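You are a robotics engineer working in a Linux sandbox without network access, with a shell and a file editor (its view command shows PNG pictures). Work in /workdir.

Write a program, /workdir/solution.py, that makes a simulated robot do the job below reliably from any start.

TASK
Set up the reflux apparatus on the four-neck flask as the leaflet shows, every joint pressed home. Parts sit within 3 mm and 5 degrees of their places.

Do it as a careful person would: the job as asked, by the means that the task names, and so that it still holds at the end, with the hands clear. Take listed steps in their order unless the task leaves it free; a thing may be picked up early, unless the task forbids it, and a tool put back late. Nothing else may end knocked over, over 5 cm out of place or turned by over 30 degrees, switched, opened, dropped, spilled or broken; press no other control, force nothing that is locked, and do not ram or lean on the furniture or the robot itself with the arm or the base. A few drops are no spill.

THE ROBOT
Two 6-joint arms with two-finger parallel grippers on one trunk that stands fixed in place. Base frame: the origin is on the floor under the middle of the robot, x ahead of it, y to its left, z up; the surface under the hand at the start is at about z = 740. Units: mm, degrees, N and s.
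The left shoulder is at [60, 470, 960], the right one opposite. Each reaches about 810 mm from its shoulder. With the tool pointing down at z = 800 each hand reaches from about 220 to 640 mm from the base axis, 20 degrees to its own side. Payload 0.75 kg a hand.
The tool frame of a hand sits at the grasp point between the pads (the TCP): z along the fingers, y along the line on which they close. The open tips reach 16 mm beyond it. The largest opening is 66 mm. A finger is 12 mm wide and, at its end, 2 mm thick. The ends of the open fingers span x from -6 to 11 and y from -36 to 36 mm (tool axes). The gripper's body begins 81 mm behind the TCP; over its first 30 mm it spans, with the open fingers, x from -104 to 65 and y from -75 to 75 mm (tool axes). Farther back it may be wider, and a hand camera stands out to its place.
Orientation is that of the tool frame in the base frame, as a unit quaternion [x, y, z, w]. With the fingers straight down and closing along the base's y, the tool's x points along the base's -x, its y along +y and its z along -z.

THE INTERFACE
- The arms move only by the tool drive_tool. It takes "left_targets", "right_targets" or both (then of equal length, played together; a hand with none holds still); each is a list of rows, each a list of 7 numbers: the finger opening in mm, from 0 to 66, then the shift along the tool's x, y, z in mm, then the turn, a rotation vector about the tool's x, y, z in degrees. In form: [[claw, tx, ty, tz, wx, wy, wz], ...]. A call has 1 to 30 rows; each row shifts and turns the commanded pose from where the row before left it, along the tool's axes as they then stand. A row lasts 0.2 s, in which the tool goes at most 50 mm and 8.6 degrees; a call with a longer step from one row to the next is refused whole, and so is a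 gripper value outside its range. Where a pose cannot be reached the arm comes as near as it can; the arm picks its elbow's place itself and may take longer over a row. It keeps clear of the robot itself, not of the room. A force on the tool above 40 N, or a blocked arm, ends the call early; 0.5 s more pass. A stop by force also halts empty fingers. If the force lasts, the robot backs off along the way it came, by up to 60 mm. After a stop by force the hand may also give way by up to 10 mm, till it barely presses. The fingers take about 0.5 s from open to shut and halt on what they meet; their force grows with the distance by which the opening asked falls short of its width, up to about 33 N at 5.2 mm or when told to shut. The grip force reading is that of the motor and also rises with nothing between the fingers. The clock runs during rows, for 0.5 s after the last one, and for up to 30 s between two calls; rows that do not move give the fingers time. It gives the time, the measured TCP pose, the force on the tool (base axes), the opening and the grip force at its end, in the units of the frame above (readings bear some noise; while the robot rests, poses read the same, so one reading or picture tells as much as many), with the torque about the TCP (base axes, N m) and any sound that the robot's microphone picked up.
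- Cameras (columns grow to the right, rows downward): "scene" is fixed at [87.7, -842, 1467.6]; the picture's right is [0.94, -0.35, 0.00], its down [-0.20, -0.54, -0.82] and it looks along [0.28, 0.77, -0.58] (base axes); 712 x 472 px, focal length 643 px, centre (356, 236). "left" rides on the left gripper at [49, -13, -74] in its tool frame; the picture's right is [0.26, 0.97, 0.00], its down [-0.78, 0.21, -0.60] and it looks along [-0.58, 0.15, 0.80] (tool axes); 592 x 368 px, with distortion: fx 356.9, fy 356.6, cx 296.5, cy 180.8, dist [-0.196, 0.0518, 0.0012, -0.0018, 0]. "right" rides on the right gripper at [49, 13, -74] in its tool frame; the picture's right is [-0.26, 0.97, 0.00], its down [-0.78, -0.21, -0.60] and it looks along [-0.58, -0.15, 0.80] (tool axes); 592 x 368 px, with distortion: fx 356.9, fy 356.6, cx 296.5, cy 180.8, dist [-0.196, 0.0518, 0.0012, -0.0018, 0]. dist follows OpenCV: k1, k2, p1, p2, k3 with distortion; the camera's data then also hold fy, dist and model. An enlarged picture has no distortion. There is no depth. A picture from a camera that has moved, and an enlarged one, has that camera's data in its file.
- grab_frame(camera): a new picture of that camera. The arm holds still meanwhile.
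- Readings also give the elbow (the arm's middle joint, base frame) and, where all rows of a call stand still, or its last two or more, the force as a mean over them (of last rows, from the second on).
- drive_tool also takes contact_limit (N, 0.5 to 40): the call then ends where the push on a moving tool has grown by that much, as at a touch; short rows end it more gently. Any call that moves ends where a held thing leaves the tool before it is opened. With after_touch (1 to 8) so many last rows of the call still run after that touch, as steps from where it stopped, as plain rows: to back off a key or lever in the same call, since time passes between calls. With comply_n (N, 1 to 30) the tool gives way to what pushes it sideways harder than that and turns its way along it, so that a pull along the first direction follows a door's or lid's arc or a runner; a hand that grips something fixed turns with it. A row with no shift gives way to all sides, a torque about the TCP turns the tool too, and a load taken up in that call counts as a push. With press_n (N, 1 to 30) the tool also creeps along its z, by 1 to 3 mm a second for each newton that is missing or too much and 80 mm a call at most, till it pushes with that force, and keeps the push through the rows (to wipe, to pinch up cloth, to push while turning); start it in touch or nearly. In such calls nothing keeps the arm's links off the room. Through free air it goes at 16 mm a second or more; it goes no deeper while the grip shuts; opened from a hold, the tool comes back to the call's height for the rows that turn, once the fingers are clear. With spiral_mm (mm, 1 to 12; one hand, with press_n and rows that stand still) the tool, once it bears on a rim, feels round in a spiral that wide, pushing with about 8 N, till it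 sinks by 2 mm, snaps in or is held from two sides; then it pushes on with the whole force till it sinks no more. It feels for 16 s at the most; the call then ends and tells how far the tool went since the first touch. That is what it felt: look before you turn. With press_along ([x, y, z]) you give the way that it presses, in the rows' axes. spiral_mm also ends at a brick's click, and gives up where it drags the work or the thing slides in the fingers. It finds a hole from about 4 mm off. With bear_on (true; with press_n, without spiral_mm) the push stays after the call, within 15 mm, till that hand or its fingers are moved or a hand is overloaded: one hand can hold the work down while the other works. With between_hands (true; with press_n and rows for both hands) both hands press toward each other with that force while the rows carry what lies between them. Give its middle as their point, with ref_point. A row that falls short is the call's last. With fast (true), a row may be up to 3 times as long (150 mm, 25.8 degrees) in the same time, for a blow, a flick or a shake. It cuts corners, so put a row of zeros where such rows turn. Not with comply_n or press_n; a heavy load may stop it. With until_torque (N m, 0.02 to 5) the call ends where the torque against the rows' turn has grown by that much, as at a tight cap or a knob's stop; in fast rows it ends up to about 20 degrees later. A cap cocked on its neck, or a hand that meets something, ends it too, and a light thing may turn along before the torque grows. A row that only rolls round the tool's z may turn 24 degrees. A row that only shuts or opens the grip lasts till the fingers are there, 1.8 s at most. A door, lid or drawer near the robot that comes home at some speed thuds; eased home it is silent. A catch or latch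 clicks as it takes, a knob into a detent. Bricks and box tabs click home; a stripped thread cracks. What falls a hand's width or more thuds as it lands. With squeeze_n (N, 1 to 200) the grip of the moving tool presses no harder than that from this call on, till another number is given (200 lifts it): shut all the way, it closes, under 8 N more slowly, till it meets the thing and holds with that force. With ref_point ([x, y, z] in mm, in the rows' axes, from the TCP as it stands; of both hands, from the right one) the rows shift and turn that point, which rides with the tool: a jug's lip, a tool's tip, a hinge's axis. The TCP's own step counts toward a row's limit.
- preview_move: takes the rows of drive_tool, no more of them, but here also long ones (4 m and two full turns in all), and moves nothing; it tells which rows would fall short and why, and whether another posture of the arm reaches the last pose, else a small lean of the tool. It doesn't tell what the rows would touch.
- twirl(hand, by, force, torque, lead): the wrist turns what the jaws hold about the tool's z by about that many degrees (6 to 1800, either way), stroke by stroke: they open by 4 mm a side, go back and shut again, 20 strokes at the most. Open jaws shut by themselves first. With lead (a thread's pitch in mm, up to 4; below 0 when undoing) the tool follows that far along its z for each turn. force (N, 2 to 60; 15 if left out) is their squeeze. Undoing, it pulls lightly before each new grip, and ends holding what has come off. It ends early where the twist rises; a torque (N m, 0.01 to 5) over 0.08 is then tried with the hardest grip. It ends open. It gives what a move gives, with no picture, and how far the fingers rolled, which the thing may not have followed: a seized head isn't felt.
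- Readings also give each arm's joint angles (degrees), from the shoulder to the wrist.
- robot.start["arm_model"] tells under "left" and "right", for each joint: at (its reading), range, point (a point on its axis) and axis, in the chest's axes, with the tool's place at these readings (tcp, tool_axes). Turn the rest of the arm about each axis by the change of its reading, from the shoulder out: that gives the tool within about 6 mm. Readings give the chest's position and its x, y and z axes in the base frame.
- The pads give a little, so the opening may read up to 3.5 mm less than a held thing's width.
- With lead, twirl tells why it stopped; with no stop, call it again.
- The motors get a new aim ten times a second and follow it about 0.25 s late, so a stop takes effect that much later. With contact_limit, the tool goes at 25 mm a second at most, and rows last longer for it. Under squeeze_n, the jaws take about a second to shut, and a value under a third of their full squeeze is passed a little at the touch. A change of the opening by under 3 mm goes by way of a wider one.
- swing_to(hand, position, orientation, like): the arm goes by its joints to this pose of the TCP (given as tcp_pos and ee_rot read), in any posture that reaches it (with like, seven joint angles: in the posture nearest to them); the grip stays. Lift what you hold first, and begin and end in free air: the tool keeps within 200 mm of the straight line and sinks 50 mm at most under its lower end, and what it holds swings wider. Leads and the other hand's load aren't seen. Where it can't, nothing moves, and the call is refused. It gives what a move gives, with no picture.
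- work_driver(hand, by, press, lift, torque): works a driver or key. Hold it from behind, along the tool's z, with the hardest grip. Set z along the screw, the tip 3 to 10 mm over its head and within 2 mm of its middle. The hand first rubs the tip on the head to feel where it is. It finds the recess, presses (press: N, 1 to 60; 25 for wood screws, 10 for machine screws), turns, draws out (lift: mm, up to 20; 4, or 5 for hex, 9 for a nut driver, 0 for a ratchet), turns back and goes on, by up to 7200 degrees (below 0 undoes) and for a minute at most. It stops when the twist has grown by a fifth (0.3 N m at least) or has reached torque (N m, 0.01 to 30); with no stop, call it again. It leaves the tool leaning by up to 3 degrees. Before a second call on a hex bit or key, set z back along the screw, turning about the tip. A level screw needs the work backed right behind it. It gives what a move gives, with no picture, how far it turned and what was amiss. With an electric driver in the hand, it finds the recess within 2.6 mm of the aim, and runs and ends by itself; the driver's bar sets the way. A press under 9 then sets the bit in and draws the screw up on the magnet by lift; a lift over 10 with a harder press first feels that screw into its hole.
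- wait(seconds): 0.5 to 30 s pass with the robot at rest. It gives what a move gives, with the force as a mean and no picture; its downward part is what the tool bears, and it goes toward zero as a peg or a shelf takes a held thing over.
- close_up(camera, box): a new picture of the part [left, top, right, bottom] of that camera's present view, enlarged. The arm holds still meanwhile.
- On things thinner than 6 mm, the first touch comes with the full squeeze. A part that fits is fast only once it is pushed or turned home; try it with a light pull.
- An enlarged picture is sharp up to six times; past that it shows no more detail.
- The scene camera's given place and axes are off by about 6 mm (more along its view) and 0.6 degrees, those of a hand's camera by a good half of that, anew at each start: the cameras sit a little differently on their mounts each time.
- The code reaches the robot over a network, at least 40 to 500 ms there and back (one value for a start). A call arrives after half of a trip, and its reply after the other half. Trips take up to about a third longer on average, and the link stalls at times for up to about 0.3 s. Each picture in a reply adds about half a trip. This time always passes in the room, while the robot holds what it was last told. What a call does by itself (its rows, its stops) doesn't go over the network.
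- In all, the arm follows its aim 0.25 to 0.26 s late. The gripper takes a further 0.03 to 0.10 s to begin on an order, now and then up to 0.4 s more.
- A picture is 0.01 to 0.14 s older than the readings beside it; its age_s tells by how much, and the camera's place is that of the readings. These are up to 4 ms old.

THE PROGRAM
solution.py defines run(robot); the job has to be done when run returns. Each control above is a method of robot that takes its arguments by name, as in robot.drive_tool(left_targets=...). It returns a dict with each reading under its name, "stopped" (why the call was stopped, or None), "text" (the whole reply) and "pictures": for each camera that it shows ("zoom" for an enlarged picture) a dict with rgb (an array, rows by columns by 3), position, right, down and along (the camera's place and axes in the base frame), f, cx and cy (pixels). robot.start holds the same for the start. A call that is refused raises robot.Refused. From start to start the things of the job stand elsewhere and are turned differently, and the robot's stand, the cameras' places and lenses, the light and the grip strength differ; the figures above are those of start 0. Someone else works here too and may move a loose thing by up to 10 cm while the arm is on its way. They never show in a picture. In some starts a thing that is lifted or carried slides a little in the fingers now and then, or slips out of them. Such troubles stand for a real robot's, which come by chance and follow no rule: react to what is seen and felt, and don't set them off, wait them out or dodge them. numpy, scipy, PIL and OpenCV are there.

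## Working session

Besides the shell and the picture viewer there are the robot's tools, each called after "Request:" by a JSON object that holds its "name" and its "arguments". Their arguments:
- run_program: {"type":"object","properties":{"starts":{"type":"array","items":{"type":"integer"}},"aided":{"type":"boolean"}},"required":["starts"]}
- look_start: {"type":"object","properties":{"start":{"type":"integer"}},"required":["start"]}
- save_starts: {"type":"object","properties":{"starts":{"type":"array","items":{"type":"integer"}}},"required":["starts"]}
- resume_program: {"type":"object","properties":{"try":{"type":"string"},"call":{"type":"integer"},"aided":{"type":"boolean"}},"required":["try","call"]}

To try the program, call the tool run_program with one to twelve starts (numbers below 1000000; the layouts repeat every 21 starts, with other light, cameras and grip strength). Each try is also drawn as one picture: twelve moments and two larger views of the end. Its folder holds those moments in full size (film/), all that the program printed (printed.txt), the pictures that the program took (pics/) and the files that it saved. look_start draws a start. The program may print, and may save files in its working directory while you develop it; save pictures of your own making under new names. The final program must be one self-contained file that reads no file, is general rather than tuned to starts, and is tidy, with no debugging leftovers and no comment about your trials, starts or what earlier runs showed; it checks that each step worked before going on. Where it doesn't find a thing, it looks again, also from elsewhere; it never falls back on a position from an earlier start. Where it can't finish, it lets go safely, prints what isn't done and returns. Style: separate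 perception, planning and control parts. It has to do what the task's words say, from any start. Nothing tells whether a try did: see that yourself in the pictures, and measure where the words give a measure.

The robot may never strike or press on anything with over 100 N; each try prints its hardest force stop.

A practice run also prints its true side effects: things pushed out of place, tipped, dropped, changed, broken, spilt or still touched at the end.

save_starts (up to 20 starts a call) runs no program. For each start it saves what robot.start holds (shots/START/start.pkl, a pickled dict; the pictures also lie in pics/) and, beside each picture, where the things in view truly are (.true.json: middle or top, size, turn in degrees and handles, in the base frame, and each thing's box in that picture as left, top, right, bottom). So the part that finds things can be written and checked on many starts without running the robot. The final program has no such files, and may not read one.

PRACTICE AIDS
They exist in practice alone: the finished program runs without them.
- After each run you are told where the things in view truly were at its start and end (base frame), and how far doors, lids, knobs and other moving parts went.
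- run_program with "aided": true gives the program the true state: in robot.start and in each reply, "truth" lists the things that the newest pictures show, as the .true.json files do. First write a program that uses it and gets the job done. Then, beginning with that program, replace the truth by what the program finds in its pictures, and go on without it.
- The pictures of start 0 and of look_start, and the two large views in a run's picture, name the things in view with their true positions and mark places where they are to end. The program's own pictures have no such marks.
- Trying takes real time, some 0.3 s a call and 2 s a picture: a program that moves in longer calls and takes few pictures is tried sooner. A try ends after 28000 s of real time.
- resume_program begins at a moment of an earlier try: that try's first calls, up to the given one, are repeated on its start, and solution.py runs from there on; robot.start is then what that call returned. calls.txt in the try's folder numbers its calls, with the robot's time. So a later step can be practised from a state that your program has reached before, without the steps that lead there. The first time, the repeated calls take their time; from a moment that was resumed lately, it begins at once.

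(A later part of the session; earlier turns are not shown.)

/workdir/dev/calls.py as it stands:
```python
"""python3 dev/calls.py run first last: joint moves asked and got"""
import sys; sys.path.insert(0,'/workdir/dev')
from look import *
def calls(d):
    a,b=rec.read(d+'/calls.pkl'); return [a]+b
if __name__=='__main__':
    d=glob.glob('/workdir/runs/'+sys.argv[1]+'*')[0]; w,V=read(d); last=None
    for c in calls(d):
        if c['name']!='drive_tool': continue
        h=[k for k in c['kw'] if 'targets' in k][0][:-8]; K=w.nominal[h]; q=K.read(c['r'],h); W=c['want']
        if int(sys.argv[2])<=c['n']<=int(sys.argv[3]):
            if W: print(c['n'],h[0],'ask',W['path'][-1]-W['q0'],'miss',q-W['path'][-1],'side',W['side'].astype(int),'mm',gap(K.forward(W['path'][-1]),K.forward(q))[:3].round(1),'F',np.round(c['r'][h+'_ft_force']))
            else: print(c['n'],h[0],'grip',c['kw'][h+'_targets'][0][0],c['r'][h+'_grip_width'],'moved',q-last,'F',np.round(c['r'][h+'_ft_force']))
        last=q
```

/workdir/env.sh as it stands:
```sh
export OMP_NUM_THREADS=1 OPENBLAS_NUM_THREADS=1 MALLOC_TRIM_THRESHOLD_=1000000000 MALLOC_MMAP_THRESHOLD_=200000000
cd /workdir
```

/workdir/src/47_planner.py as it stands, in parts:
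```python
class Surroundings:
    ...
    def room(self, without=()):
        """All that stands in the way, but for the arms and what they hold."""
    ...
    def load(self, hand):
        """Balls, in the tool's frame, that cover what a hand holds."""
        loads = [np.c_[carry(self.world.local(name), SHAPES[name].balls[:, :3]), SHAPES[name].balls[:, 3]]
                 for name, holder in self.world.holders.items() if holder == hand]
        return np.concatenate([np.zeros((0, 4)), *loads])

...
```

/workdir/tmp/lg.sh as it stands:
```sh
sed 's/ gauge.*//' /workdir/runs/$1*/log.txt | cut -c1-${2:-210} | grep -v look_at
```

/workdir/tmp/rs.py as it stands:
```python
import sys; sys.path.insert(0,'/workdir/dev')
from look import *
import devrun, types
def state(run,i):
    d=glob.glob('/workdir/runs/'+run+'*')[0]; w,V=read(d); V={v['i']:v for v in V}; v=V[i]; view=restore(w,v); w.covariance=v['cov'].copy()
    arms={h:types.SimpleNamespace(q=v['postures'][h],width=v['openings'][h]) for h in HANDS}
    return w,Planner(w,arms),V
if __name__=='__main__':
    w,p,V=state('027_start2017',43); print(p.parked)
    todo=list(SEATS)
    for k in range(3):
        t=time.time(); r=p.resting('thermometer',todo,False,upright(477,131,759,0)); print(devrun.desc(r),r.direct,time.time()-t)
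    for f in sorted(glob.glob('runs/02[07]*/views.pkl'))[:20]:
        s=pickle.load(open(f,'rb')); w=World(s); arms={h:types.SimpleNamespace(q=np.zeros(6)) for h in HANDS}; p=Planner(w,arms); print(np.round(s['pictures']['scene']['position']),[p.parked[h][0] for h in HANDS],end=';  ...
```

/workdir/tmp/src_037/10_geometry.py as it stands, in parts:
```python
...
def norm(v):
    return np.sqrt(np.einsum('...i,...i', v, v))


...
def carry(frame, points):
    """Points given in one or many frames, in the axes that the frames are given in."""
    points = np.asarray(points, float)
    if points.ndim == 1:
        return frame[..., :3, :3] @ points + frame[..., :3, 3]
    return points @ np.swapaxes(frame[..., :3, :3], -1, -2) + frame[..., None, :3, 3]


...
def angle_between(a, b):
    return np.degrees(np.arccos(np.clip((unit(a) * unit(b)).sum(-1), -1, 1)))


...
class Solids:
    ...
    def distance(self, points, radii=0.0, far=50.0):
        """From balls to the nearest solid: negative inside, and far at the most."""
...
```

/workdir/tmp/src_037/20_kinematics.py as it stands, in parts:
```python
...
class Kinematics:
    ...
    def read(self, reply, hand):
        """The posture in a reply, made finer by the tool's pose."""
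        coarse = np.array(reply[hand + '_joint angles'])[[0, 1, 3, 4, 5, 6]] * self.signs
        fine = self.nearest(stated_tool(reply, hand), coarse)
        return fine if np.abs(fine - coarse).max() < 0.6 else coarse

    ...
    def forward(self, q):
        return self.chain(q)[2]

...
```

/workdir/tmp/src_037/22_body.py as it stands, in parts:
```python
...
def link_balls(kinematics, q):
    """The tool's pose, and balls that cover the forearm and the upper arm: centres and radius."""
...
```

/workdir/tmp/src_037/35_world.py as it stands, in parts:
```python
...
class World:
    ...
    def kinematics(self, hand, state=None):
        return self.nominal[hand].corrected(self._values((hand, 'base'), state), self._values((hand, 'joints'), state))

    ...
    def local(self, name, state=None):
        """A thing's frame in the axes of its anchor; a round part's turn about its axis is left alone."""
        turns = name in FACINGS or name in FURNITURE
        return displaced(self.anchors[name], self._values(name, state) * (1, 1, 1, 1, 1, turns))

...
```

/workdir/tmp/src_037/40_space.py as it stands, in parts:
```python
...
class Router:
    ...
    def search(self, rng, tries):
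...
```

Request:
{"name": "run_program", "arguments": {"starts": [2142,2144,2145,2147,2149,2151,2152,2153,2156,2167], "aided": true}}

```text
start 2142: the program ran to its end; ended at 635 s after 362 calls; force stops 0; side effects: none; picture: runs/039_start2142/film.png
truly, at the start (base frame, mm): red septum middle [283.0, -95.0, 761.0], turned -60.0 degrees; thermometer adapter middle [430.0, -278.0, 769.0], turned -40.0 degrees; dropping funnel middle [452.0, 132.0, 830.0], turned -7.0 degrees; bulb condenser middle [316.0, 131.0, 834.0], turned 168.0 degrees; yellow thermometer middle [359.0, 70.0, 861.0], turned -89.0 degrees; green stopper middle [324.0, -160.0, 762.0], turned -53.0 degrees; drying tube middle [501.0, -217.0, 795.0], turned -82.0 degrees; pressure plate middle [300.0, 640.0, 751.0], turned -90.0 degrees; filter base middle [410.0, 530.0, 817.0], turned -90.0 degrees; glassware holder middle [380.0, -350.0, 759.0], turned -90.0 degrees; clamp knob middle [300.0, 430.0, 754.0], turned -90.0 degrees; leaflet middle [639.0, 530.0, 873.0], turned -90.0 degrees; glassware holder middle [359.0, 70.0, 782.0], turned -89.0 degrees; filter hood middle [450.0, 390.0, 784.0], turned -90.0 degrees; leaflet middle [637.0, -281.0, 873.0], turned -91.0 degrees
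truly, at the end (base frame, mm): red septum middle [353.0, -150.0, 880.0], turned -42.0 degrees; thermometer adapter middle [400.0, -200.0, 887.0], turned -36.0 degrees; dropping funnel middle [397.0, -72.0, 942.0], turned -91.0 degrees; bulb condenser middle [410.0, -150.0, 961.0], turned -90.0 degrees; yellow thermometer middle [400.0, -198.0, 882.0], turned -61.0 degrees; green stopper middle [400.0, -32.0, 1019.0], turned -56.0 degrees; drying tube middle [400.0, -150.0, 1072.0], turned -66.0 degrees; glassware holder middle [380.0, -350.0, 759.0], turned -90.0 degrees; scrap tray middle [315.0, 295.0, 754.0], turned -90.0 degrees; clamp knob middle [300.0, 430.0, 754.0], turned -90.0 degrees; white liner middle [415.0, -790.0, 785.0], turned -90.0 degrees; liner lid middle [325.0, -790.0, 747.0], turned -90.0 degrees; glassware holder middle [359.0, 70.0, 782.0], turned -89.0 degrees
The adapter is home.
The septum is home.
The condenser is home.
The funnel is home.
The drying tube is home.
The stopper is home.
The thermometer is home.
The apparatus is set up.

start 2144: the program ran to its end; ended at 647 s after 372 calls; force stops 0; side effects: none; picture: runs/039_start2144/film.png
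truly, at the start (base frame, mm): red septum middle [370.0, -130.0, 761.0], turned 121.0 degrees; thermometer adapter middle [563.0, -371.0, 751.0], turned -168.0 degrees; dropping funnel middle [431.0, -189.0, 830.0], turned -78.0 degrees; bulb condenser middle [616.0, 137.0, 834.0], turned 127.0 degrees; yellow thermometer middle [476.0, 132.0, 861.0], turned -65.0 degrees; green stopper middle [504.0, -181.0, 762.0], turned 63.0 degrees; drying tube middle [294.0, -335.0, 783.0], turned -18.0 degrees; filter base middle [460.0, 580.0, 817.0], turned -90.0 degrees; pressure plate middle [350.0, 690.0, 751.0], turned -90.0 degrees; clamp knob middle [350.0, 480.0, 754.0], turned -90.0 degrees; filter hood middle [500.0, 440.0, 784.0], turned -90.0 degrees; leaflet middle [689.0, 580.0, 873.0], turned -90.0 degrees; glassware holder middle [440.0, -312.0, 759.0], turned -77.0 degrees; scrap tray middle [365.0, 345.0, 754.0], turned -90.0 degrees; clogged cartridge middle [520.0, 330.0, 770.0], turned -90.0 degrees
truly, at the end (base frame, mm): red septum middle [403.0, -100.0, 880.0], turned 154.0 degrees; thermometer adapter middle [450.0, -150.0, 887.0], turned 142.0 degrees; dropping funnel middle [447.0, -21.0, 942.0], turned -93.0 degrees; bulb condenser middle [460.0, -100.0, 961.0], turned -89.0 degrees; yellow thermometer middle [450.0, -148.0, 882.0], turned -110.0 degrees; green stopper middle [450.0, 18.0, 1019.0], turned 62.0 degrees; drying tube middle [450.0, -100.0, 1072.0], turned -87.0 degrees; clamp knob middle [350.0, 480.0, 754.0], turned -90.0 degrees; filter base middle [460.0, 580.0, 817.0], turned -90.0 degrees; filter hood middle [500.0, 440.0, 784.0], turned -90.0 degrees; pressure plate middle [350.0, 690.0, 751.0], turned -90.0 degrees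; scrap tray middle [365.0, 345.0, 754.0], turned -90.0 degrees; glassware holder middle [440.0, -312.0, 759.0], turned -77.0 degrees; liner lid middle [375.0, -740.0, 747.0], turned -90.0 degrees; white liner middle [465.0, -740.0, 785.0], turned -90.0 degrees; clogged cartridge middle [520.0, 330.0, 770.0], turned -90.0 degrees
The adapter is home.
The septum is home.
The condenser is home.
The funnel is home.
The drying tube is home.
The stopper is home.
The thermometer is home.
The apparatus is set up.

start 2145: the program ran to its end; ended at 584 s after 334 calls; force stops 0; side effects: none; picture: runs/039_start2145/film.png
truly, at the start (base frame, mm): red septum middle [449.0, -191.0, 761.0], turned 93.0 degrees; thermometer adapter middle [320.0, -170.0, 769.0], turned 12.0 degrees; dropping funnel middle [344.0, 193.0, 830.0], turned -90.0 degrees; bulb condenser middle [534.0, 217.0, 834.0], turned -18.0 degrees; yellow thermometer middle [516.0, 283.0, 861.0], turned -101.0 degrees; green stopper middle [294.0, 159.0, 762.0], turned 64.0 degrees; drying tube middle [421.0, -75.0, 799.0], turned 132.0 degrees; clamp knob middle [350.0, 680.0, 754.0], turned -90.0 degrees; filter base middle [460.0, 780.0, 817.0], turned -90.0 degrees; pressure plate middle [350.0, 890.0, 751.0], turned -90.0 degrees; filter hood middle [500.0, 640.0, 784.0], turned -90.0 degrees; glassware holder middle [454.0, -55.0, 759.0], turned -94.0 degrees; scrap tray middle [365.0, 545.0, 754.0], turned -90.0 degrees
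truly, at the end (base frame, mm): red septum middle [403.0, 100.0, 880.0], turned 96.0 degrees; thermometer adapter middle [450.0, 50.0, 887.0], turned -21.0 degrees; dropping funnel middle [446.0, 179.0, 942.0], turned -91.0 degrees; bulb condenser middle [460.0, 100.0, 961.0], turned -91.0 degrees; yellow thermometer middle [450.0, 52.0, 882.0], turned -34.0 degrees; green stopper middle [450.0, 218.0, 1019.0], turned 106.0 degrees; drying tube middle [450.0, 100.0, 1072.0], turned 158.0 degrees; liner lid middle [375.0, -540.0, 747.0], turned -90.0 degrees; white liner middle [465.0, -540.0, 785.0], turned -90.0 degrees; red gasket middle [350.0, -660.0, 769.0], turned -90.0 degrees; parts board middle [415.0, -660.0, 755.0], turned -90.0 degrees; reactor head middle [460.0, -660.0, 781.0], turned -90.0 degrees
The adapter is home.
The septum is home.
The condenser is home.
The funnel is home.
The drying tube is home.
The stopper is home.
The thermometer is home.
The apparatus is set up.

start 2147: the program ran to its end; ended at 842 s after 461 calls; force stops 0; side effects: none; picture: runs/039_start2147/film.png
truly, at the start (base frame, mm): red septum middle [348.0, -61.0, 761.0], turned -45.0 degrees; thermometer adapter middle [420.0, -122.0, 769.0], turned -9.0 degrees; dropping funnel middle [438.0, 102.0, 830.0], turned -26.0 degrees; bulb condenser middle [408.0, 310.0, 834.0], turned -40.0 degrees; yellow thermometer middle [482.0, 222.0, 861.0], turned -102.0 degrees; green stopper middle [423.0, -310.0, 751.0], turned -11.0 degrees; drying tube middle [351.0, -275.0, 783.0], turned -125.0 degrees; glassware holder middle [444.0, -227.0, 759.0], turned -98.0 degrees; glassware holder middle [482.0, 222.0, 782.0], turned -102.0 degrees
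truly, at the end (base frame, mm): red septum middle [403.0, 0.0, 880.0], turned 63.0 degrees; thermometer adapter middle [450.0, -50.0, 887.0], turned -32.0 degrees; dropping funnel middle [447.0, 79.0, 942.0], turned -92.0 degrees; bulb condenser middle [460.0, 0.0, 961.0], turned -89.0 degrees; yellow thermometer middle [450.0, -48.0, 882.0], turned -111.0 degrees; green stopper middle [450.0, 118.0, 1019.0], turned 99.0 degrees; drying tube middle [450.0, 0.0, 1072.0], turned -144.0 degrees; clamp knob middle [350.0, 580.0, 754.0], turned -90.0 degrees; scrap tray middle [365.0, 445.0, 754.0], turned -90.0 degrees; filter hood middle [500.0, 540.0, 784.0], turned -90.0 degrees; clogged cartridge middle [520.0, 430.0, 770.0], turned -90.0 degrees; filter base middle [460.0, 680.0, 817.0], turned -90.0 degrees; pressure plate middle [350.0, 790.0, 751.0], turned -90.0 degrees
The adapter is home.
Going over it again: the septum did not snap home.
Going over it again: the septum did not snap home.
Going over it again: the septum did not snap home.
The septum is home.
The condenser is home.
The funnel is home.
The drying tube is home.
The stopper is home.
The thermometer is home.
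The apparatus is set up.

start 2149: the program ran to its end; ended at 863 s after 421 calls; force stops 0; side effects: none; picture: runs/039_start2149/film.png
truly, at the start (base frame, mm): red septum middle [303.0, -124.0, 761.0], turned -141.0 degrees; thermometer adapter middle [413.0, -297.0, 769.0], turned 180.0 degrees; dropping funnel middle [613.0, -163.0, 818.0], turned 178.0 degrees; bulb condenser middle [545.0, -121.0, 770.0], turned 140.0 degrees; yellow thermometer middle [435.0, 37.0, 861.0], turned -91.0 degrees; green stopper middle [370.0, -308.0, 762.0], turned -23.0 degrees; drying tube middle [613.0, -69.0, 783.0], turned 36.0 degrees; glassware holder middle [435.0, 37.0, 782.0], turned -91.0 degrees; glassware holder middle [430.0, -400.0, 759.0], turned -90.0 degrees; scrap tray middle [365.0, 245.0, 754.0], turned -90.0 degrees; leaflet middle [691.0, -315.0, 873.0], turned -91.0 degrees; clogged cartridge middle [520.0, 230.0, 770.0], turned -90.0 degrees; clamp knob middle [350.0, 380.0, 754.0], turned -90.0 degrees; filter hood middle [500.0, 340.0, 784.0], turned -90.0 degrees
truly, at the end (base frame, mm): red septum middle [403.0, -200.0, 880.0], turned -125.0 degrees; thermometer adapter middle [450.0, -250.0, 887.0], turned 154.0 degrees; dropping funnel middle [446.0, -122.0, 942.0], turned -90.0 degrees; bulb condenser middle [460.0, -200.0, 961.0], turned -89.0 degrees; yellow thermometer middle [450.0, -248.0, 882.0], turned -127.0 degrees; green stopper middle [450.0, -82.0, 1019.0], turned -69.0 degrees; drying tube middle [450.0, -200.0, 1072.0], turned 43.0 degrees; pressure plate middle [350.0, 590.0, 751.0], turned -90.0 degrees; clamp knob middle [350.0, 380.0, 754.0], turned -90.0 degrees; filter base middle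 [460.0, 480.0, 817.0], turned -90.0 degrees; filter hood middle [500.0, 340.0, 784.0], turned -90.0 degrees; scrap tray middle [365.0, 245.0, 754.0], turned -90.0 degrees; leaflet middle [689.0, 480.0, 873.0], turned -90.0 degrees
The adapter is home.
The septum is home.
The condenser is home.
The funnel is home.
The drying tube is home.
The stopper is home.
The thermometer is home.
The apparatus is set up.

start 2151: the program ran to its end; ended at 589 s after 347 calls; force stops 0; side effects: none; picture: runs/039_start2151/film.png
truly, at the start (base frame, mm): red septum middle [352.0, 18.0, 761.0], turned 93.0 degrees; thermometer adapter middle [398.0, -135.0, 785.0], turned -31.0 degrees; dropping funnel middle [586.0, 300.0, 830.0], turned -76.0 degrees; bulb condenser middle [332.0, -62.0, 834.0], turned 137.0 degrees; yellow thermometer middle [528.0, 244.0, 861.0], turned -95.0 degrees; green stopper middle [445.0, 88.0, 762.0], turned 79.0 degrees; drying tube middle [419.0, -276.0, 783.0], turned 129.0 degrees; pressure plate middle [350.0, 790.0, 751.0], turned -90.0 degrees; filter base middle [460.0, 680.0, 817.0], turned -90.0 degrees; clamp knob middle [350.0, 580.0, 754.0], turned -90.0 degrees; glassware holder middle [438.0, -164.0, 759.0], turned -92.0 degrees; filter hood middle [500.0, 540.0, 784.0], turned -90.0 degrees; scrap tray middle [365.0, 445.0, 754.0], turned -90.0 degrees
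truly, at the end (base frame, mm): red septum middle [403.0, 0.0, 880.0], turned 71.0 degrees; thermometer adapter middle [450.0, -50.0, 887.0], turned -42.0 degrees; dropping funnel middle [447.0, 78.0, 942.0], turned -91.0 degrees; bulb condenser middle [460.0, 0.0, 961.0], turned -89.0 degrees; yellow thermometer middle [450.0, -48.0, 882.0], turned -149.0 degrees; green stopper middle [450.0, 118.0, 1019.0], turned 89.0 degrees; drying tube middle [450.0, 0.0, 1072.0], turned 175.0 degrees; clamp knob middle [350.0, 580.0, 754.0], turned -90.0 degrees; scrap tray middle [365.0, 445.0, 754.0], turned -90.0 degrees; filter hood middle [500.0, 540.0, 784.0], turned -90.0 degrees; clogged cartridge middle [520.0, 430.0, 770.0], turned -90.0 degrees; filter base middle [460.0, 680.0, 817.0], turned -90.0 degrees; pressure plate middle [350.0, 790.0, 751.0], turned -90.0 degrees
The adapter is home.
The septum is home.
The condenser is home.
The funnel is home.
The drying tube is home.
The stopper is home.
The thermometer is home.
The apparatus is set up.

start 2152: the program ran to its end; ended at 808 s after 449 calls; force stops 0; side effects: none; picture: runs/039_start2152/film.png
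truly, at the start (base frame, mm): red septum middle [317.0, -368.0, 761.0], turned 67.0 degrees; thermometer adapter middle [409.0, -83.0, 769.0], turned -137.0 degrees; dropping funnel middle [539.0, -256.0, 842.0], turned 81.0 degrees; bulb condenser middle [367.0, -230.0, 834.0], turned -154.0 degrees; yellow thermometer middle [477.0, 15.0, 861.0], turned -90.0 degrees; green stopper middle [469.0, -314.0, 762.0], turned -16.0 degrees; drying tube middle [547.0, -97.0, 783.0], turned 52.0 degrees; glassware holder middle [477.0, 15.0, 782.0], turned -90.0 degrees; scrap tray middle [365.0, 245.0, 754.0], turned -90.0 degrees; glassware holder middle [397.0, -422.0, 759.0], turned -89.0 degrees; clogged cartridge middle [520.0, 230.0, 770.0], turned -90.0 degrees
truly, at the end (base frame, mm): red septum middle [403.0, -200.0, 880.0], turned 152.0 degrees; thermometer adapter middle [450.0, -250.0, 887.0], turned 170.0 degrees; dropping funnel middle [447.0, -122.0, 942.0], turned -90.0 degrees; bulb condenser middle [460.0, -200.0, 961.0], turned -90.0 degrees; yellow thermometer middle [450.0, -248.0, 882.0], turned -111.0 degrees; green stopper middle [450.0, -82.0, 1019.0], turned -100.0 degrees; drying tube middle [450.0, -200.0, 1072.0], turned 28.0 degrees; pressure plate middle [350.0, 590.0, 751.0], turned -90.0 degrees; filter base middle [460.0, 480.0, 817.0], turned -90.0 degrees; clamp knob middle [350.0, 380.0, 754.0], turned -90.0 degrees; filter hood middle [500.0, 340.0, 784.0], turned -90.0 degrees; scrap tray middle [365.0, 245.0, 754.0], turned -90.0 degrees; leaflet middle [689.0, 480.0, 873.0], turned -90.0 degrees
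The adapter is home.
The septum is home.
The condenser is home.
The funnel is home.
The drying tube is home.
The stopper is home.
The thermometer is home.
The apparatus is set up.

start 2153: the program ran to its end; ended at 812 s after 381 calls; force stops 0; side effects: none; picture: runs/039_start2153/film.png
truly, at the start (base frame, mm): red septum middle [319.0, -197.0, 761.0], turned -96.0 degrees; thermometer adapter middle [296.0, -390.0, 751.0], turned -2.0 degrees; dropping funnel middle [317.0, -10.0, 830.0], turned 106.0 degrees; bulb condenser middle [591.0, 161.0, 834.0], turned -108.0 degrees; yellow thermometer middle [394.0, 126.0, 861.0], turned -106.0 degrees; green stopper middle [476.0, -14.0, 762.0], turned 151.0 degrees; drying tube middle [360.0, -124.0, 783.0], turned -145.0 degrees; glassware holder middle [388.0, -314.0, 759.0], turned -92.0 degrees; glassware holder middle [394.0, 126.0, 782.0], turned -106.0 degrees; leaflet middle [674.0, -158.0, 873.0], turned -91.0 degrees
truly, at the end (base frame, mm): red septum middle [403.0, -100.0, 880.0], turned -71.0 degrees; thermometer adapter middle [450.0, -150.0, 887.0], turned 8.0 degrees; dropping funnel middle [447.0, -21.0, 942.0], turned -92.0 degrees; bulb condenser middle [460.0, -99.0, 961.0], turned -87.0 degrees; yellow thermometer middle [450.0, -148.0, 882.0], turned -158.0 degrees; green stopper middle [450.0, 18.0, 1019.0], turned 131.0 degrees; drying tube middle [450.0, -100.0, 1072.0], turned -107.0 degrees; clamp knob middle [350.0, 480.0, 754.0], turned -90.0 degrees; filter base middle [460.0, 580.0, 817.0], turned -90.0 degrees; filter hood middle [500.0, 440.0, 784.0], turned -90.0 degrees; scrap tray middle [365.0, 345.0, 754.0], turned -90.0 degrees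; pressure plate middle [350.0, 690.0, 751.0], turned -90.0 degrees; clogged cartridge middle [520.0, 330.0, 770.0], turned -90.0 degrees; glassware holder middle [388.0, -314.0, 759.0], turned -92.0 degrees; leaflet middle [689.0, 580.0, 873.0], turned -90.0 degrees
Going over it again: the right arm was stopped: stopped in row 11 (right hand): the held thing left the tool; the commanded pose is now the measured one.
The adapter is home.
The septum is home.
The condenser is home.
The funnel is home.
The drying tube is home.
The stopper is home.
The thermometer is home.
The apparatus is set up.

start 2156: the program ran to its end; ended at 802 s after 400 calls; force stops 0; side effects: none; picture: runs/039_start2156/film.png
truly, at the start (base frame, mm): red septum middle [401.0, -337.0, 761.0], turned -90.0 degrees; thermometer adapter middle [477.0, -145.0, 769.0], turned -61.0 degrees; dropping funnel middle [282.0, 77.0, 830.0], turned 93.0 degrees; bulb condenser middle [405.0, -210.0, 780.0], turned -18.0 degrees; yellow thermometer middle [395.0, 195.0, 861.0], turned -101.0 degrees; green stopper middle [456.0, -218.0, 778.0], turned 124.0 degrees; drying tube middle [234.0, -290.0, 754.0], turned 95.0 degrees; glassware holder middle [395.0, 195.0, 782.0], turned -101.0 degrees; glassware holder middle [399.0, -258.0, 759.0], turned -89.0 degrees
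truly, at the end (base frame, mm): red septum middle [353.0, -50.0, 880.0], turned -11.0 degrees; thermometer adapter middle [400.0, -100.0, 887.0], turned -42.0 degrees; dropping funnel middle [397.0, 29.0, 942.0], turned -92.0 degrees; bulb condenser middle [410.0, -50.0, 961.0], turned -90.0 degrees; yellow thermometer middle [400.0, -98.0, 882.0], turned -162.0 degrees; green stopper middle [400.0, 68.0, 1019.0], turned 56.0 degrees; drying tube middle [400.0, -50.0, 1072.0], turned -35.0 degrees; clamp knob middle [300.0, 530.0, 754.0], turned -90.0 degrees; filter hood middle [450.0, 490.0, 784.0], turned -90.0 degrees; filter base middle [410.0, 630.0, 817.0], turned -90.0 degrees; scrap tray middle [315.0, 395.0, 754.0], turned -90.0 degrees; clogged cartridge middle [470.0, 380.0, 770.0], turned -90.0 degrees; pressure plate middle [300.0, 740.0, 751.0], turned -90.0 degrees; leaflet middle [639.0, 630.0, 873.0], turned -90.0 degrees; glassware holder middle [399.0, -258.0, 759.0], turned -89.0 degrees
The adapter is home.
The septum is home.
The condenser is home.
The funnel is home.
Going over it again: the drying tube has shifted in the fingers.
The drying tube is home.
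The stopper is home.
The thermometer is home.
The apparatus is set up.

start 2167: the program ran to its end; ended at 732 s after 433 calls; force stops 0; side effects: none; picture: runs/039_start2167/film.png
truly, at the start (base frame, mm): red septum middle [407.0, -75.0, 761.0], turned 94.0 degrees; thermometer adapter middle [349.0, -247.0, 769.0], turned -124.0 degrees; dropping funnel middle [532.0, 364.0, 757.0], turned -100.0 degrees; bulb condenser middle [337.0, 73.0, 834.0], turned 124.0 degrees; yellow thermometer middle [467.0, 298.0, 861.0], turned -91.0 degrees; green stopper middle [549.0, -227.0, 762.0], turned 131.0 degrees; drying tube middle [328.0, -2.0, 783.0], turned 100.0 degrees; glassware holder middle [467.0, 298.0, 782.0], turned -92.0 degrees; glassware holder middle [388.0, -185.0, 759.0], turned -85.0 degrees; scrap tray middle [365.0, 495.0, 754.0], turned -90.0 degrees; clogged cartridge middle [520.0, 480.0, 770.0], turned -90.0 degrees; filter hood middle [500.0, 590.0, 784.0], turned -90.0 degrees; clamp knob middle [350.0, 630.0, 754.0], turned -90.0 degrees
truly, at the end (base frame, mm): red septum middle [403.0, 50.0, 880.0], turned 113.0 degrees; thermometer adapter middle [450.0, 0.0, 887.0], turned -125.0 degrees; dropping funnel middle [446.0, 129.0, 942.0], turned -90.0 degrees; bulb condenser middle [460.0, 50.0, 961.0], turned -89.0 degrees; yellow thermometer middle [450.0, 2.0, 882.0], turned -121.0 degrees; green stopper middle [450.0, 168.0, 1019.0], turned -114.0 degrees; drying tube middle [450.0, 50.0, 1072.0], turned 96.0 degrees; liner lid middle [375.0, -590.0, 747.0], turned -90.0 degrees; white liner middle [465.0, -590.0, 785.0], turned -90.0 degrees; red gasket middle [350.0, -710.0, 769.0], turned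 -90.0 degrees; clogged cartridge middle [520.0, 480.0, 770.0], turned -90.0 degrees; parts board middle [415.0, -710.0, 755.0], turned -90.0 degrees; reactor head middle [460.0, -710.0, 781.0], turned -90.0 degrees; glassware holder middle [467.0, 298.0, 782.0], turned -92.0 degrees; glassware holder middle [388.0, -185.0, 759.0], turned -85.0 degrees
The adapter is home.
The septum is home.
Going over it again: the views of the condenser do not agree.
Going over it again: the views of the condenser do not agree.
Going over it again: the condenser has shifted in the fingers.
The condenser is home.
The funnel is home.
The drying tube is home.
The stopper is home.
The thermometer is home.
The apparatus is set up.
```

```bash
cd /workdir; . ./env.sh; tmp/lg.sh 039_start2147 250 | sed -n '/pick septum/,/pick condenser/p' | grep -v "track"; echo; tmp/lg.sh 039_start2167 200 | sed -n '/pick condenser/,/pick funnel/p'; echo;  tmp/lg.sh 039_start2153 200 | sed -n '/pick adapter/,/pick septum/p' | head -24
```

```text
  68  138  31  pick septum <r h40 a0 o51 m18.0 stan [351, -57, 740] q[57, 42, 79, -6, 59, -122]>
  77  158  32    close [-2.6 -1.5 46.5] [-2.5 -1.7 47. ] [-2.1 -1.7 46.6]
  77  158  32    width 24.3 of 25.2
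  80  160  32  put septum <r h40 a-1 o51 m8.6 stan [415, 4, 861] q[65, 41, 63, -32, 67, -123]>
  86  173  34    aim sd 0.55 change [-0.7 -0.   0.2 -0.1 -0.1 -0.1]
 105  196  34   descend 38:-2.4/1.2 33:1.0/1.7 30:0.5/0.5 28:1.5/0.5 25:-1.9/1.1 23:-0.8/0.4 20:-1.2/0.6 18:-0.0/0.3 13:1.7/0.3 9:0.4/1.5 4:4.5/0.2 2:5.2/0.5 0:5.2/0.2 -2:4.4/0.4 -3:3.8/0.4 -4:5.1/0.4 -6:5.8/0.7 -8:7.3/0.7 -9:8.8/0.7 F [-0.  1.  1.] 
 108  201  34   !! the septum did not snap home
 114  213  36   over v34,35,36 adap 0.1/0.0 sept 0.2/0.3
 114  213  43   in_the_way None
 114  213  46  press septum <l h40 a0 o51 m17.9 stan [415, 3, 862] q[-64, 40, 64, 28, 65, 5]>
 125  244  47    close [ 1.5 -2.6 46.5] [ 1.7 -2.3 46.7] [ 1.9 -2.6 46.5]
 125  244  47    width 24.3 of 25.2
 133  253  47   descend 2:-1.1/0.2 0:0.2/0.1 -2:1.7/0.1 -3:3.2/0.3 -4:4.7/0.4 -6:6.1/0.5 -8:7.6/0.6 -9:9.1/0.6 F [-7.  5. 11.] [1. 1. 1.]
 136  258  47   !! the septum did not snap home
 140  263  48   over v39,40,41 adap 0.1/0.0 sept 0.4/0.6
 140  263  51  press septum <r h40 a-40 o51 m17.7 stan [415, 3, 862] q[49, 32, 82, 24, 43, 83]>
 152  288  52    close [ 4.8 -4.8 45.4] [ 5.1 -4.1 46.1] [ 4.2 -5.1 46.4]
 152  288  52    width 23.9 of 25.2
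 160  298  52   descend 2:-0.6/0.5 0:1.0/0.6 -2:2.4/0.5 -3:3.7/0.3 -4:5.2/0.2 -6:6.7/0.3 -8:8.2/0.2 -9:9.6/0.4 F [0. 1. 0.] [-12. -14.  11.]
 163  302  52   !! the septum did not snap home
 167  308  53   over v44,45,46 adap 0.1/0.1 sept 0.8/0.3
 167  308  56  pick septum <l h38 a-40 o51 m17.7 stan [415, 3, 862] q[-48, 36, 71, -23, 56, -73]>
 177  330  57    close [ 3.4  5.9 42.9] [ 3.4  6.  42.4] [ 3.3  6.  42.3]
 177  330  57    width 24.4 of 25.2
 178  333  57   # drive_tool None ['heard: pop']
 180  333  58  put septum <l h37 a-40 o51 m8.1 stan [415, 4, 861] q[-65, 28, 105, -73, -32, -102]>
 188  352  60    aim sd 0.49 change [-0.  -0.   0.1 -0.3 -0.1 -0.2]
 202  370  60    # drive_tool None ['heard: snap']
 202  370  60   descend 38:-0.6/1.0 33:-0.4/0.6 30:-0.0/1.2 28:1.1/0.2 25:-0.6/1.1 23:-0.6/0.9 20:0.3/2.3 18:0.8/2.4 13:-0.9/1.6 9:-0.8/1.6 4:1.8/1.3 2:2.8/1.2 0:1.5/0.9 -2:1.9/0.7 F [-6.  6.  3.] [-2. -0.  0.]
 213  396  61   over v54,55,56 adap 0.1/0.1 sept 0.0/0.0
 213  396  65  pick condenser <l h96 a-55 o60 m19.1 stan [402, 306, 741] q[-53, 29, 115, 60, 69, 41]>

 110  186  39  pick condenser <l h172 a-40 o49 m18.6 stan [348, 77, 741] q[-38, 38, 70, -37, 90, -63]>
 113  196  40     track condenser True v37 7/5/0 214:0.93; cond[0, 1, 1]
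 115  198  40     track condenser True v38 7/3/2 177:0.74; cond[0, 1, 0]
 122  207  40    close [ -0.   -6.8 176.9] [ -0.3  -6.5 177.9] [  0.7  -6.9 177.9]
 122  207  40    width 23.4 of 22.8
 125  209  41    track condenser True v39,40 7/3/1 52:0.75; 7/7/0 247:0.89; cond[0, 0, 0]
 125  209  41  put condenser <l h172 a-40 o50 m8.2 stan [452, 47, 867] q[-58, 29, 60, -145, -70, -63]>
 130  225  43     track condenser True v41,42 6/3/1 168:0.60; 1/0/0 19:0.36; cond[-14, -4, -53]
 133  231  44     track condenser False v41,42,43 7/0/3 48:0.47; 3/0/0 63:0.21; 3/0/0 83:0.08; cond[62, 2, -20]
 133  231  44    !! the views of the condenser do not agree
 133  231  44  put condenser <l h172 a-40 o49 m5.6 stan [452, 47, 867] q[-58, 29, 60, -145, -70, -63]>
 137  238  46     track condenser True v44,45 7/3/1 169:0.62; 1/0/0 19:0.29; cond[-12, -3, -51]
 139  244  47     track condenser False v44,45,46 7/0/3 48:0.44; 2/0/0 47:0.24; 4/0/1 148:0.26; cond[61, 2, -21]
 139  244  47    !! the views of the condenser do not agree
 139  244  47  put condenser <l h172 a-40 o49 m2.6 stan [452, 47, 867] q[-58, 29, 60, -145, -70, -63]>
 143  252  48     track condenser False v47,48 7/0/3 48:0.42; 3/0/0 50:0.24; cond[61, 2, -20]
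 145  257  50     track condenser False v47,48,49 7/0/3 48:0.42; 3/0/0 50:0.24; 6/0/3 227:0.33; cond[61, 2, -19]
 147  262  52     track condenser False v47,48,49,50 7/0/3 48:0.42; 3/0/0 50:0.24; 6/0/3 227:0.33; 7/0/3 236:0.23; cond[61, 2, -19]
 147  262  52    !! the condenser has shifted in the fingers
 147  262  55  hand_over condenser <l h171 a-85 o36 m8.3 stan [259, 22, 865] q[-81, 10, 114, -93, -63, -137]> <r h101 a70 o47 m8.5 stan [259, 22, 865] q[52, 31, 84, 67, 58, -81]>
 152  278  56    track condenser True v51,52 4/2/2 98:0.84; 0/0/0 21:0.67; cond[-1, 5, -1]
 155  286  57     track condenser True v53 3/2/2 132:0.84; cond[-1, 4, -1]
 157  288  57     track condenser True v54 3/1/0 155:0.70; cond[-1, 2, -1]
 164  297  57    close [  5.6  -0.  103.2] [  5.5   0.7 103.6] [  5.6   0.7 103.6]
 164  297  57    width 33.1 of 34.0
 169  301  58    track condenser True v55,56 3/1/0 103:0.89; 2/1/1 108:0.78; cond[0, 0, -1]
 169  301  58  put condenser <r h101 a70 o60 m8.5 stan [452, 47, 867] q[38, 49, 54, 71, 66, -96]>
 174  316  59     track condenser True v57,58 3/1/0 102:0.87; 7/5/0 243:0.89; cond[0, 0, 0]
 177  323  60     track condenser True v57,58,59 3/1/0 102:0.86; 7/5/0 243:0.91; 4/0/0 91:0.76; cond[0, 0, 0]
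 177  323  60    aim sd 0.49 change [ 0.2 -0.3 -0.  -0.5 -0.   1.2]
 195  341  60    # drive_tool None ['heard: snap']
 195  341  60   descend 44:1.1/1.4 39:-1.0/0.4 36:1.4/0.3 34:-1.6/0.7 31:-3.2/0.4 29:-3.0/0.5 26:-0.3/1.6 24:-1.6/0.3 19:-0.2/0.9 14:-0.3/0.5 9:1.3/0.7 4:0.3/0.4 2:-0.2/0.4 0:1.1/0.4 -2:2.4/0.4 -3:3.9
 205  360  62   over v60,61,62 adap 0.2/0.1 sept 0.0/0.0 cond 0.1/0.0
 205  360  62  pick funnel <l h166 a-55 o49 m15.6 stan [623, 334, 762] q[-18, 26, 133, 143, 21, -140]>

  28   64  24  pick adapter <r h51 a90 o50 m16.9 stan [302, -361, 749] q[14, 17, 136, -1, 37, 108]>
  32   98  25     track adapter True v17 1/0/0 47:0.84; adap[2, 0, -1]
  34  101  25     track adapter True v18 2/2/0 75:0.88; adap[2, 0, -1]
  38  109  25    close [-10.    5.8  51. ] [-10.3   6.3  51. ] [-10.    5.7  51.1]
  38  109  25    width 22.9 of 24.0
  41  112  26    track adapter True v19,20 2/2/0 58:0.88; 0/0/1 7:0.59; adap[0, 1, -2]
  41  112  26  put adapter <r h52 a89 o50 m8.2 stan [453, -137, 861] q[59, 34, 118, 62, -73, 2]>
  42  117  26   # drive_tool stopped in row 11 (right hand): the held thing left the tool; the commanded pose is now the measured one []
  42  117  26   !! the right arm was stopped: stopped in row 11 (right hand): the held thing left the tool; the commanded pose is now the measured one
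  46  119  27  find adapter v21,22,23
  55  139  30   adap[1, 0, -1]
  59  147  31   over v29,30,31
  59  147  39   in_the_way None
  59  147  40  pick adapter <r h51 a90 o50 m15.6 stan [385, -414, 749] q[4, 26, 117, -7, 47, 90]>
  63  170  40     track adapter True v32 1/0/0 43:0.82; adap[1, 1, -1]
  65  174  41     track adapter True v33 2/1/0 75:0.84; adap[1, 1, -1]
  70  183  41    close [-10.    5.8  51. ] [-9.7  5.5 51. ] [-9.6  5.7 50.8]
  70  183  41    width 22.4 of 24.0
  73  185  41    track adapter True v34,35 2/2/0 56:0.86; 1/0/0 31:0.85; adap[1, 0, -2]
  73  185  41  put adapter <r h51 a90 o49 m7.0 stan [453, -137, 861] q[58, 52, 59, -58, 105, 134]>
  76  193  42     track adapter True v36,37 2/1/0 54:0.85; 3/2/0 88:0.83; adap[0, 0, 0]
  79  203  43     track adapter True v36,37,38 2/1/0 54:0.86; 3/2/0 88:0.83; 2/2/0 46:0.79; adap[0, 0, 0]
  79  203  43    aim sd 0.59 change [ 0.2 -0.1 -0.5 -0.5 -0.2 -0.1]
  94  226  43    # drive_tool None ['heard: snap']
```

```bash
cd /workdir; . ./env.sh; python3 dev/look.py 039_start2167 39 41 42 43; python3 dev/calls.py 039_start2167 123 133; python3 -c "
import cv2; im=cv2.imread('tmp/v.png'); cv2.imwrite('tmp/v.png',cv2.resize(im,None,fx=.75,fy=.75,interpolation=cv2.INTER_AREA))"; sed -n '/^class Evidence/,/^class World/p' src/35_world.py
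```

```text
123 l ask [-0.   -2.   -3.36 -0.01  4.26 -3.25] miss [-0.01  0.49 -0.31  0.09  0.24 -0.06] side [ 0  0  0  1  1 -1] mm [ 0.3  0.  -2.7] F [-0.  0. -4.]
126 l ask [-15.54 -19.56  -3.2  -25.17 -50.86   2.28] miss [ 0.16  0.25  0.23 -0.29  0.22  0.43] side [ 0 -1 -1 -1  1 -1] mm [ 1.3 -0.3 -4.2] F [ 2.  0. -3.]
127 l ask [-17.12 -11.4   -9.1  -32.07 -72.07  19.21] miss [-0.16  0.05 -0.53 -0.92 -0.26  0.91] side [-1 -1 -1 -1 -1  1] mm [-1.1  0.7  1.8] F [-2.  6. -7.]
128 l ask [ 12.65  25.56  -6.34 -50.59 -49.89 -12.77] miss [ 0.1   0.4  -1.09  0.18 -0.44  0.45] side [ 1  1 -1 -1 -1 -1] mm [1.9 0.  2.8] F [-3.  5. -4.]
131 r grip 66.0 65.9 moved [ 47.62 -66.5   78.44 146.16 149.36  56.8 ] F [ 1. -0.  1.]
132 r ask [ 44.64  50.79 -11.36  82.88  -8.28 -20.45] miss [ 0.26 -0.3   0.47  0.2  -0.22 -0.11] side [-1 -1  1  1  1  1] mm [-2.7  0.2 -0.1] F [-2. -3. -0.]
class Evidence:
    """For a thing's pose: the marks that should show, that do, and that lie elsewhere;
    the points of its outline that should show, and those that lie on an edge."""
    due: int = 0
    shown: int = 0
    stray: int = 0
    outline: int = 0
    traced: float = 0.0

    def __add__(self, other):
        return Evidence(*np.add(astuple(self), astuple(other)))

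    @property
    def fidelity(self):
        return (self.traced + 5) / (self.outline + 10)

    @property
    def merit(self):
        return self.fidelity + 0.3 * self.shown / max(self.due, 1)

    @property
    def confirms(self):
        if self.shown >= max(2, 0.3 * self.due, self.stray):
            return self.fidelity >= 0.5
        return self.fidelity > 0.66 and self.stray <= self.shown + 1

    @property
    def denies(self):
        return self.fidelity < 0.5 and self.shown < 0.3 * self.due and (self.due >= 4 or self.stray >= 2)

    @property
    def refutes(self):
        return self.fidelity < 0.45 and self.shown < 0.3 * self.due and self.due >= 2


class World:
```

View /workdir/tmp/v.png

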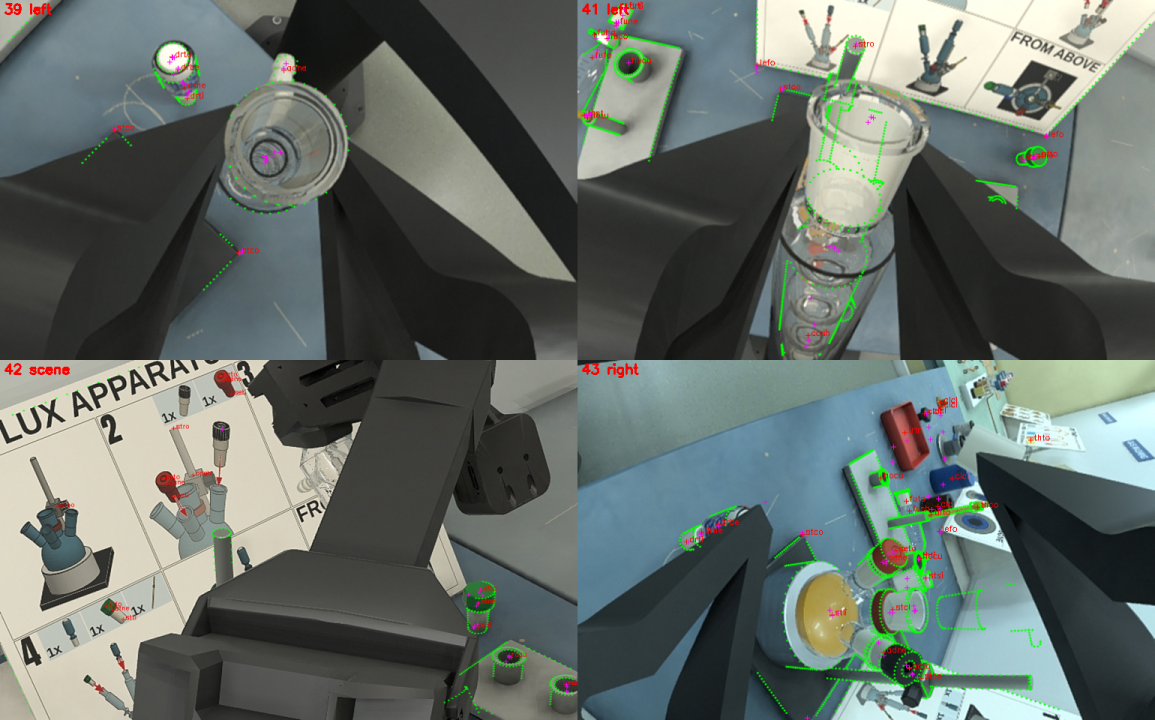

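```bash
cd /workdir; . ./env.sh; cat > tmp/cl5.py <<'E'
import sys; sys.path.insert(0,'/workdir/tmp')
from rs import *
w,p,V=state('039_start2167',40)
f=open('runs/039_start2167/calls.pkl','rb'); C={}
try:
    while 1: c=pickle.load(f); C[c['n']]=c
except EOFError: pass
K=w.kinematics('left'); L=p.load('left'); room=p.room(); oth=p.arm('right'); loc=w.local('condenser')
for n in (126,127,128):
    W=C[n]['want']; P=np.r_[[W['q0']],W['path']]
    for q in P[::5]:
        T=K.forward(q); F=T@loc; c=carry(T,L[:,:3]); _,LL,rad=link_balls(K,q); g=np.cross(carry(F,95*UP)-T[:3,3],-UP)@T[:3,1]
        print(n,q.round().astype(int),T[:3,3].round(),'tip',F[:3,3].round(),'tilt %.0f lever %.0f'%(angle_between(F[:3,2],UP),g),'room %.0f other %.0f own %.0f'%(room.distance(c,L[:,3],200).min(),oth.distance(c,L[:,3],200).min(),(norm(c[:,None]-LL)-L[:,3:]-rad).min()))
E
python3 tmp/cl5.py; sed -n '/^class Arm/,$p' src/60_arm.py | sed -n '/def travel/,/def line/p'
```

```text
126 [-38  36  67 -37  94 -67] [353.  81. 951.] tip [346.  79. 773.] tilt 1 lever -7 room 27 other 200 own 144
126 [-40  29  68 -37  93 -86] [342.  71. 998.] tip [330.  85. 822.] tilt 6 lever -3 room 40 other 200 own 144
126 [-44  25  67 -45  78 -81] [ 337.    5. 1061.] tip [355. -39. 890.] tilt 15 lever -14 room 68 other 200 own 144
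126 [-48  21  66 -56  61 -72] [ 330.  -51. 1148.] tip [ 381. -151. 1011.] tilt 38 lever -25 room 163 other 200 own 144
126 [-53  16  64 -62  44 -65] [ 313.  -78. 1246.] tip [ 395. -206. 1153.] tilt 58 lever -33 room 200 other 200 own 144
127 [-53  16  64 -63  44 -64] [ 313.  -80. 1247.] tip [ 396. -208. 1157.] tilt 58 lever -33 room 200 other 200 own 144
127 [-58  12  62 -67  30 -60] [ 292.  -78. 1336.] tip [ 397. -213. 1286.] tilt 73 lever -40 room 200 other 200 own 144
127 [-65   6  60 -74   9 -52] [ 265.  -39. 1450.] tip [ 396. -160. 1447.] tilt 87 lever -53 room 200 other 200 own 144
127 [-72   0  57 -82 -14 -43] [ 246.   42. 1539.] tip [ 400.  -44. 1553.] tilt 93 lever -68 room 200 other 200 own 144
127 [-71   5  55 -94 -28 -45] [ 310.   33. 1490.] tip [ 471.  -37. 1458.] tilt 78 lever -76 room 200 other 200 own 144
128 [-71   5  54 -96 -29 -44] [ 314.   33. 1487.] tip [ 473.  -37. 1452.] tilt 77 lever -76 room 200 other 200 own 144
128 [ -68   10   53 -105  -38  -47] [ 368.   22. 1417.] tip [ 519.  -34. 1341.] tilt 62 lever -74 room 200 other 200 own 144
128 [ -64   17   52 -120  -52  -51] [ 424.   19. 1306.] tip [ 541.  -15. 1177.] tilt 41 lever -59 room 200 other 200 own 144
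128 [ -61   24   50 -134  -66  -54] [ 449.   30. 1190.] tip [ 513.   15. 1025.] tilt 20 lever -34 room 54 other 200 own 144
128 [ -58   30   48 -146  -78  -57] [ 446.   46. 1099.] tip [456.  45. 922.] tilt 1 lever -8 room 17 other 200 own 144
    def travel(self, corners, speed=1.0):
        """Goes along straight lines between postures, easing into and out of each call."""
        fine = [self.q]
        for a, b in zip([self.q, *corners], corners):
            count = int(np.abs(b - a).max()) + 1
            fine += list(a + (b - a) * np.arange(1, count + 1)[:, None] / count)
        fine = np.array(fine)
        steps = gap(self.kinematics.forward(fine[:-1]), self.kinematics.forward(fine[1:]))
        swings = np.abs(np.diff(fine, axis=0)).max(1)
        times = np.maximum.reduce([norm(steps[:, :3]) / 36, norm(steps[:, 3:]) / 7, swings / 8])
        clock = np.r_[0, np.cumsum(times / speed + 1e-6)]
        halts = clock[np.abs(fine[:, 4]) > Space.SINGULAR + 6]
        legs = np.linspace(0, clock[-1], int(clock[-1] / 20) + 2)
        legs[1:-1] = [halts[np.abs(halts - moment).argmin()] if len(halts) else moment for moment in legs[1:-1]]
        for begin, end in itertools.pairwise(np.unique(legs)):
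            count = int(end - begin) + 4
            pace = np.minimum(np.minimum(np.arange(count) + 1, count - np.arange(count)) / 4, 1)
            moments = begin + (end - begin) * np.cumsum(pace) / pace.sum()
            self.follow(np.stack([np.interp(moments, clock, angles) for angles in fine.T], 1))

    def line(self, kinematics, tool, pace=12.0, free=True):
```

```bash
cd /workdir; . ./env.sh; cat > tmp/flips.py <<'E'
import re,glob,sys
rows=[]
for f in sorted(glob.glob('runs/'+sys.argv[1]+'*/log.txt')):
    L=open(f).read().split('\n'); pick=None
    for i,l in enumerate(L):
        m=re.search(r' (pick|put) (\w+)( tube)? <(\w) h(\d+) a(-?\d+) .*q\[(.*?)\]',l)
        if 'hand_over' in l: pick=None
        if not m: continue
        q=[int(x) for x in m[7].split(',')]
        if m[1]=='pick': pick=(m[2],q,int(m[5]),int(m[6])); continue
        if pick and pick[0]==m[2]:
            seg=[]
            for k in L[i+1:]:
                if re.search(r' (pick|put|over|hand_over) ',k): break
                seg.append(k)
            seg='\n'.join(seg); ch=re.search(r'change \[(.*?)\]',seg); ch=[float(x) for x in ch[1].split()] if ch else None
            rows.append((f[5:18],m[2],pick[2],pick[3],pick[1][4]*q[4]<0,round(sum(x*x for x in ch[3:])**.5,1) if ch else None,re.findall('!! (.*)',seg)))
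        pick=None
import collections
c=collections.Counter((r[1],r[4]) for r in rows); print(sorted(c.items()))
for r in rows:
    if r[6] or (r[4] and r[1] in('condenser','funnel')) : print(*r[:6],[x[-45:] for x in r[6]])
E
python3 tmp/flips.py '03[0256789]_'
```

```text
[(('adapter', False), 68), (('adapter', True), 3), (('condenser', False), 48), (('condenser', True), 16), (('drying', False), 66), (('drying', True), 12), (('funnel', False), 59), (('funnel', True), 1), (('septum', False), 62), (('septum', True), 5), (('stopper', False), 52), (('stopper', True), 25), (('thermometer', False), 62), (('thermometer', True), 8)]
030_start2059 thermometer 176 -55 False None ['ter sits otherwise in the fingers than it did']
030_start2070 condenser 110 -40 True 0.6 []
030_start2074 condenser 98 -55 True 1.7 []
030_start2074 stopper 37 55 False 0.2 ['the stopper did not snap home']
030_start2076 condenser 110 -55 True None ['l; the commanded pose is now the measured one']
032_start2067 condenser 110 -40 True 0.3 []
032_start2071 funnel 103 -55 True 0.5 []
032_start2097 condenser 98 -55 True 1.7 []
035_start2081 adapter 48 -55 False 0.0 ['the adapter caught on its way in']
035_start2101 septum 40 0 False 0.8 ['the septum did not snap home']
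035_start2101 condenser 108 -55 True 1.0 []
035_start2102 thermometer 185 -80 False 0.8 ['the thermometer caught on its way in']
035_start2115 drying 62 70 False None ['the views of the drying tube do not agree']
035_start2116 condenser 96 -55 True 2.3 []
036_start2106 condenser 120 -55 True 1.3 []
036_start2109 condenser 100 40 True 1.6 []
036_start2111 condenser 101 70 True 0.7 []
036_start2119 thermometer 167 90 False 0.0 ['the thermometer caught on its way in']
036_start2122 condenser 120 -55 True 1.4 []
036_start2123 adapter 56 50 False None ['the views of the adapter do not agree']
037_start2127 condenser 120 -55 True 0.3 []
037_start2130 condenser 181 55 True 4.8 []
038_start2137 condenser 132 -55 True 0.5 []
038_start2146 funnel 178 -55 False None ['nel sits otherwise in the fingers than it did']
039_start2147 septum 40 0 False 0.2 ['the septum did not snap home']
039_start2151 condenser 100 40 True 1.2 []
039_start2153 adapter 51 90 True None ['l; the commanded pose is now the measured one']
039_start2167 condenser 172 -40 True None ['the views of the condenser do not agree']
```

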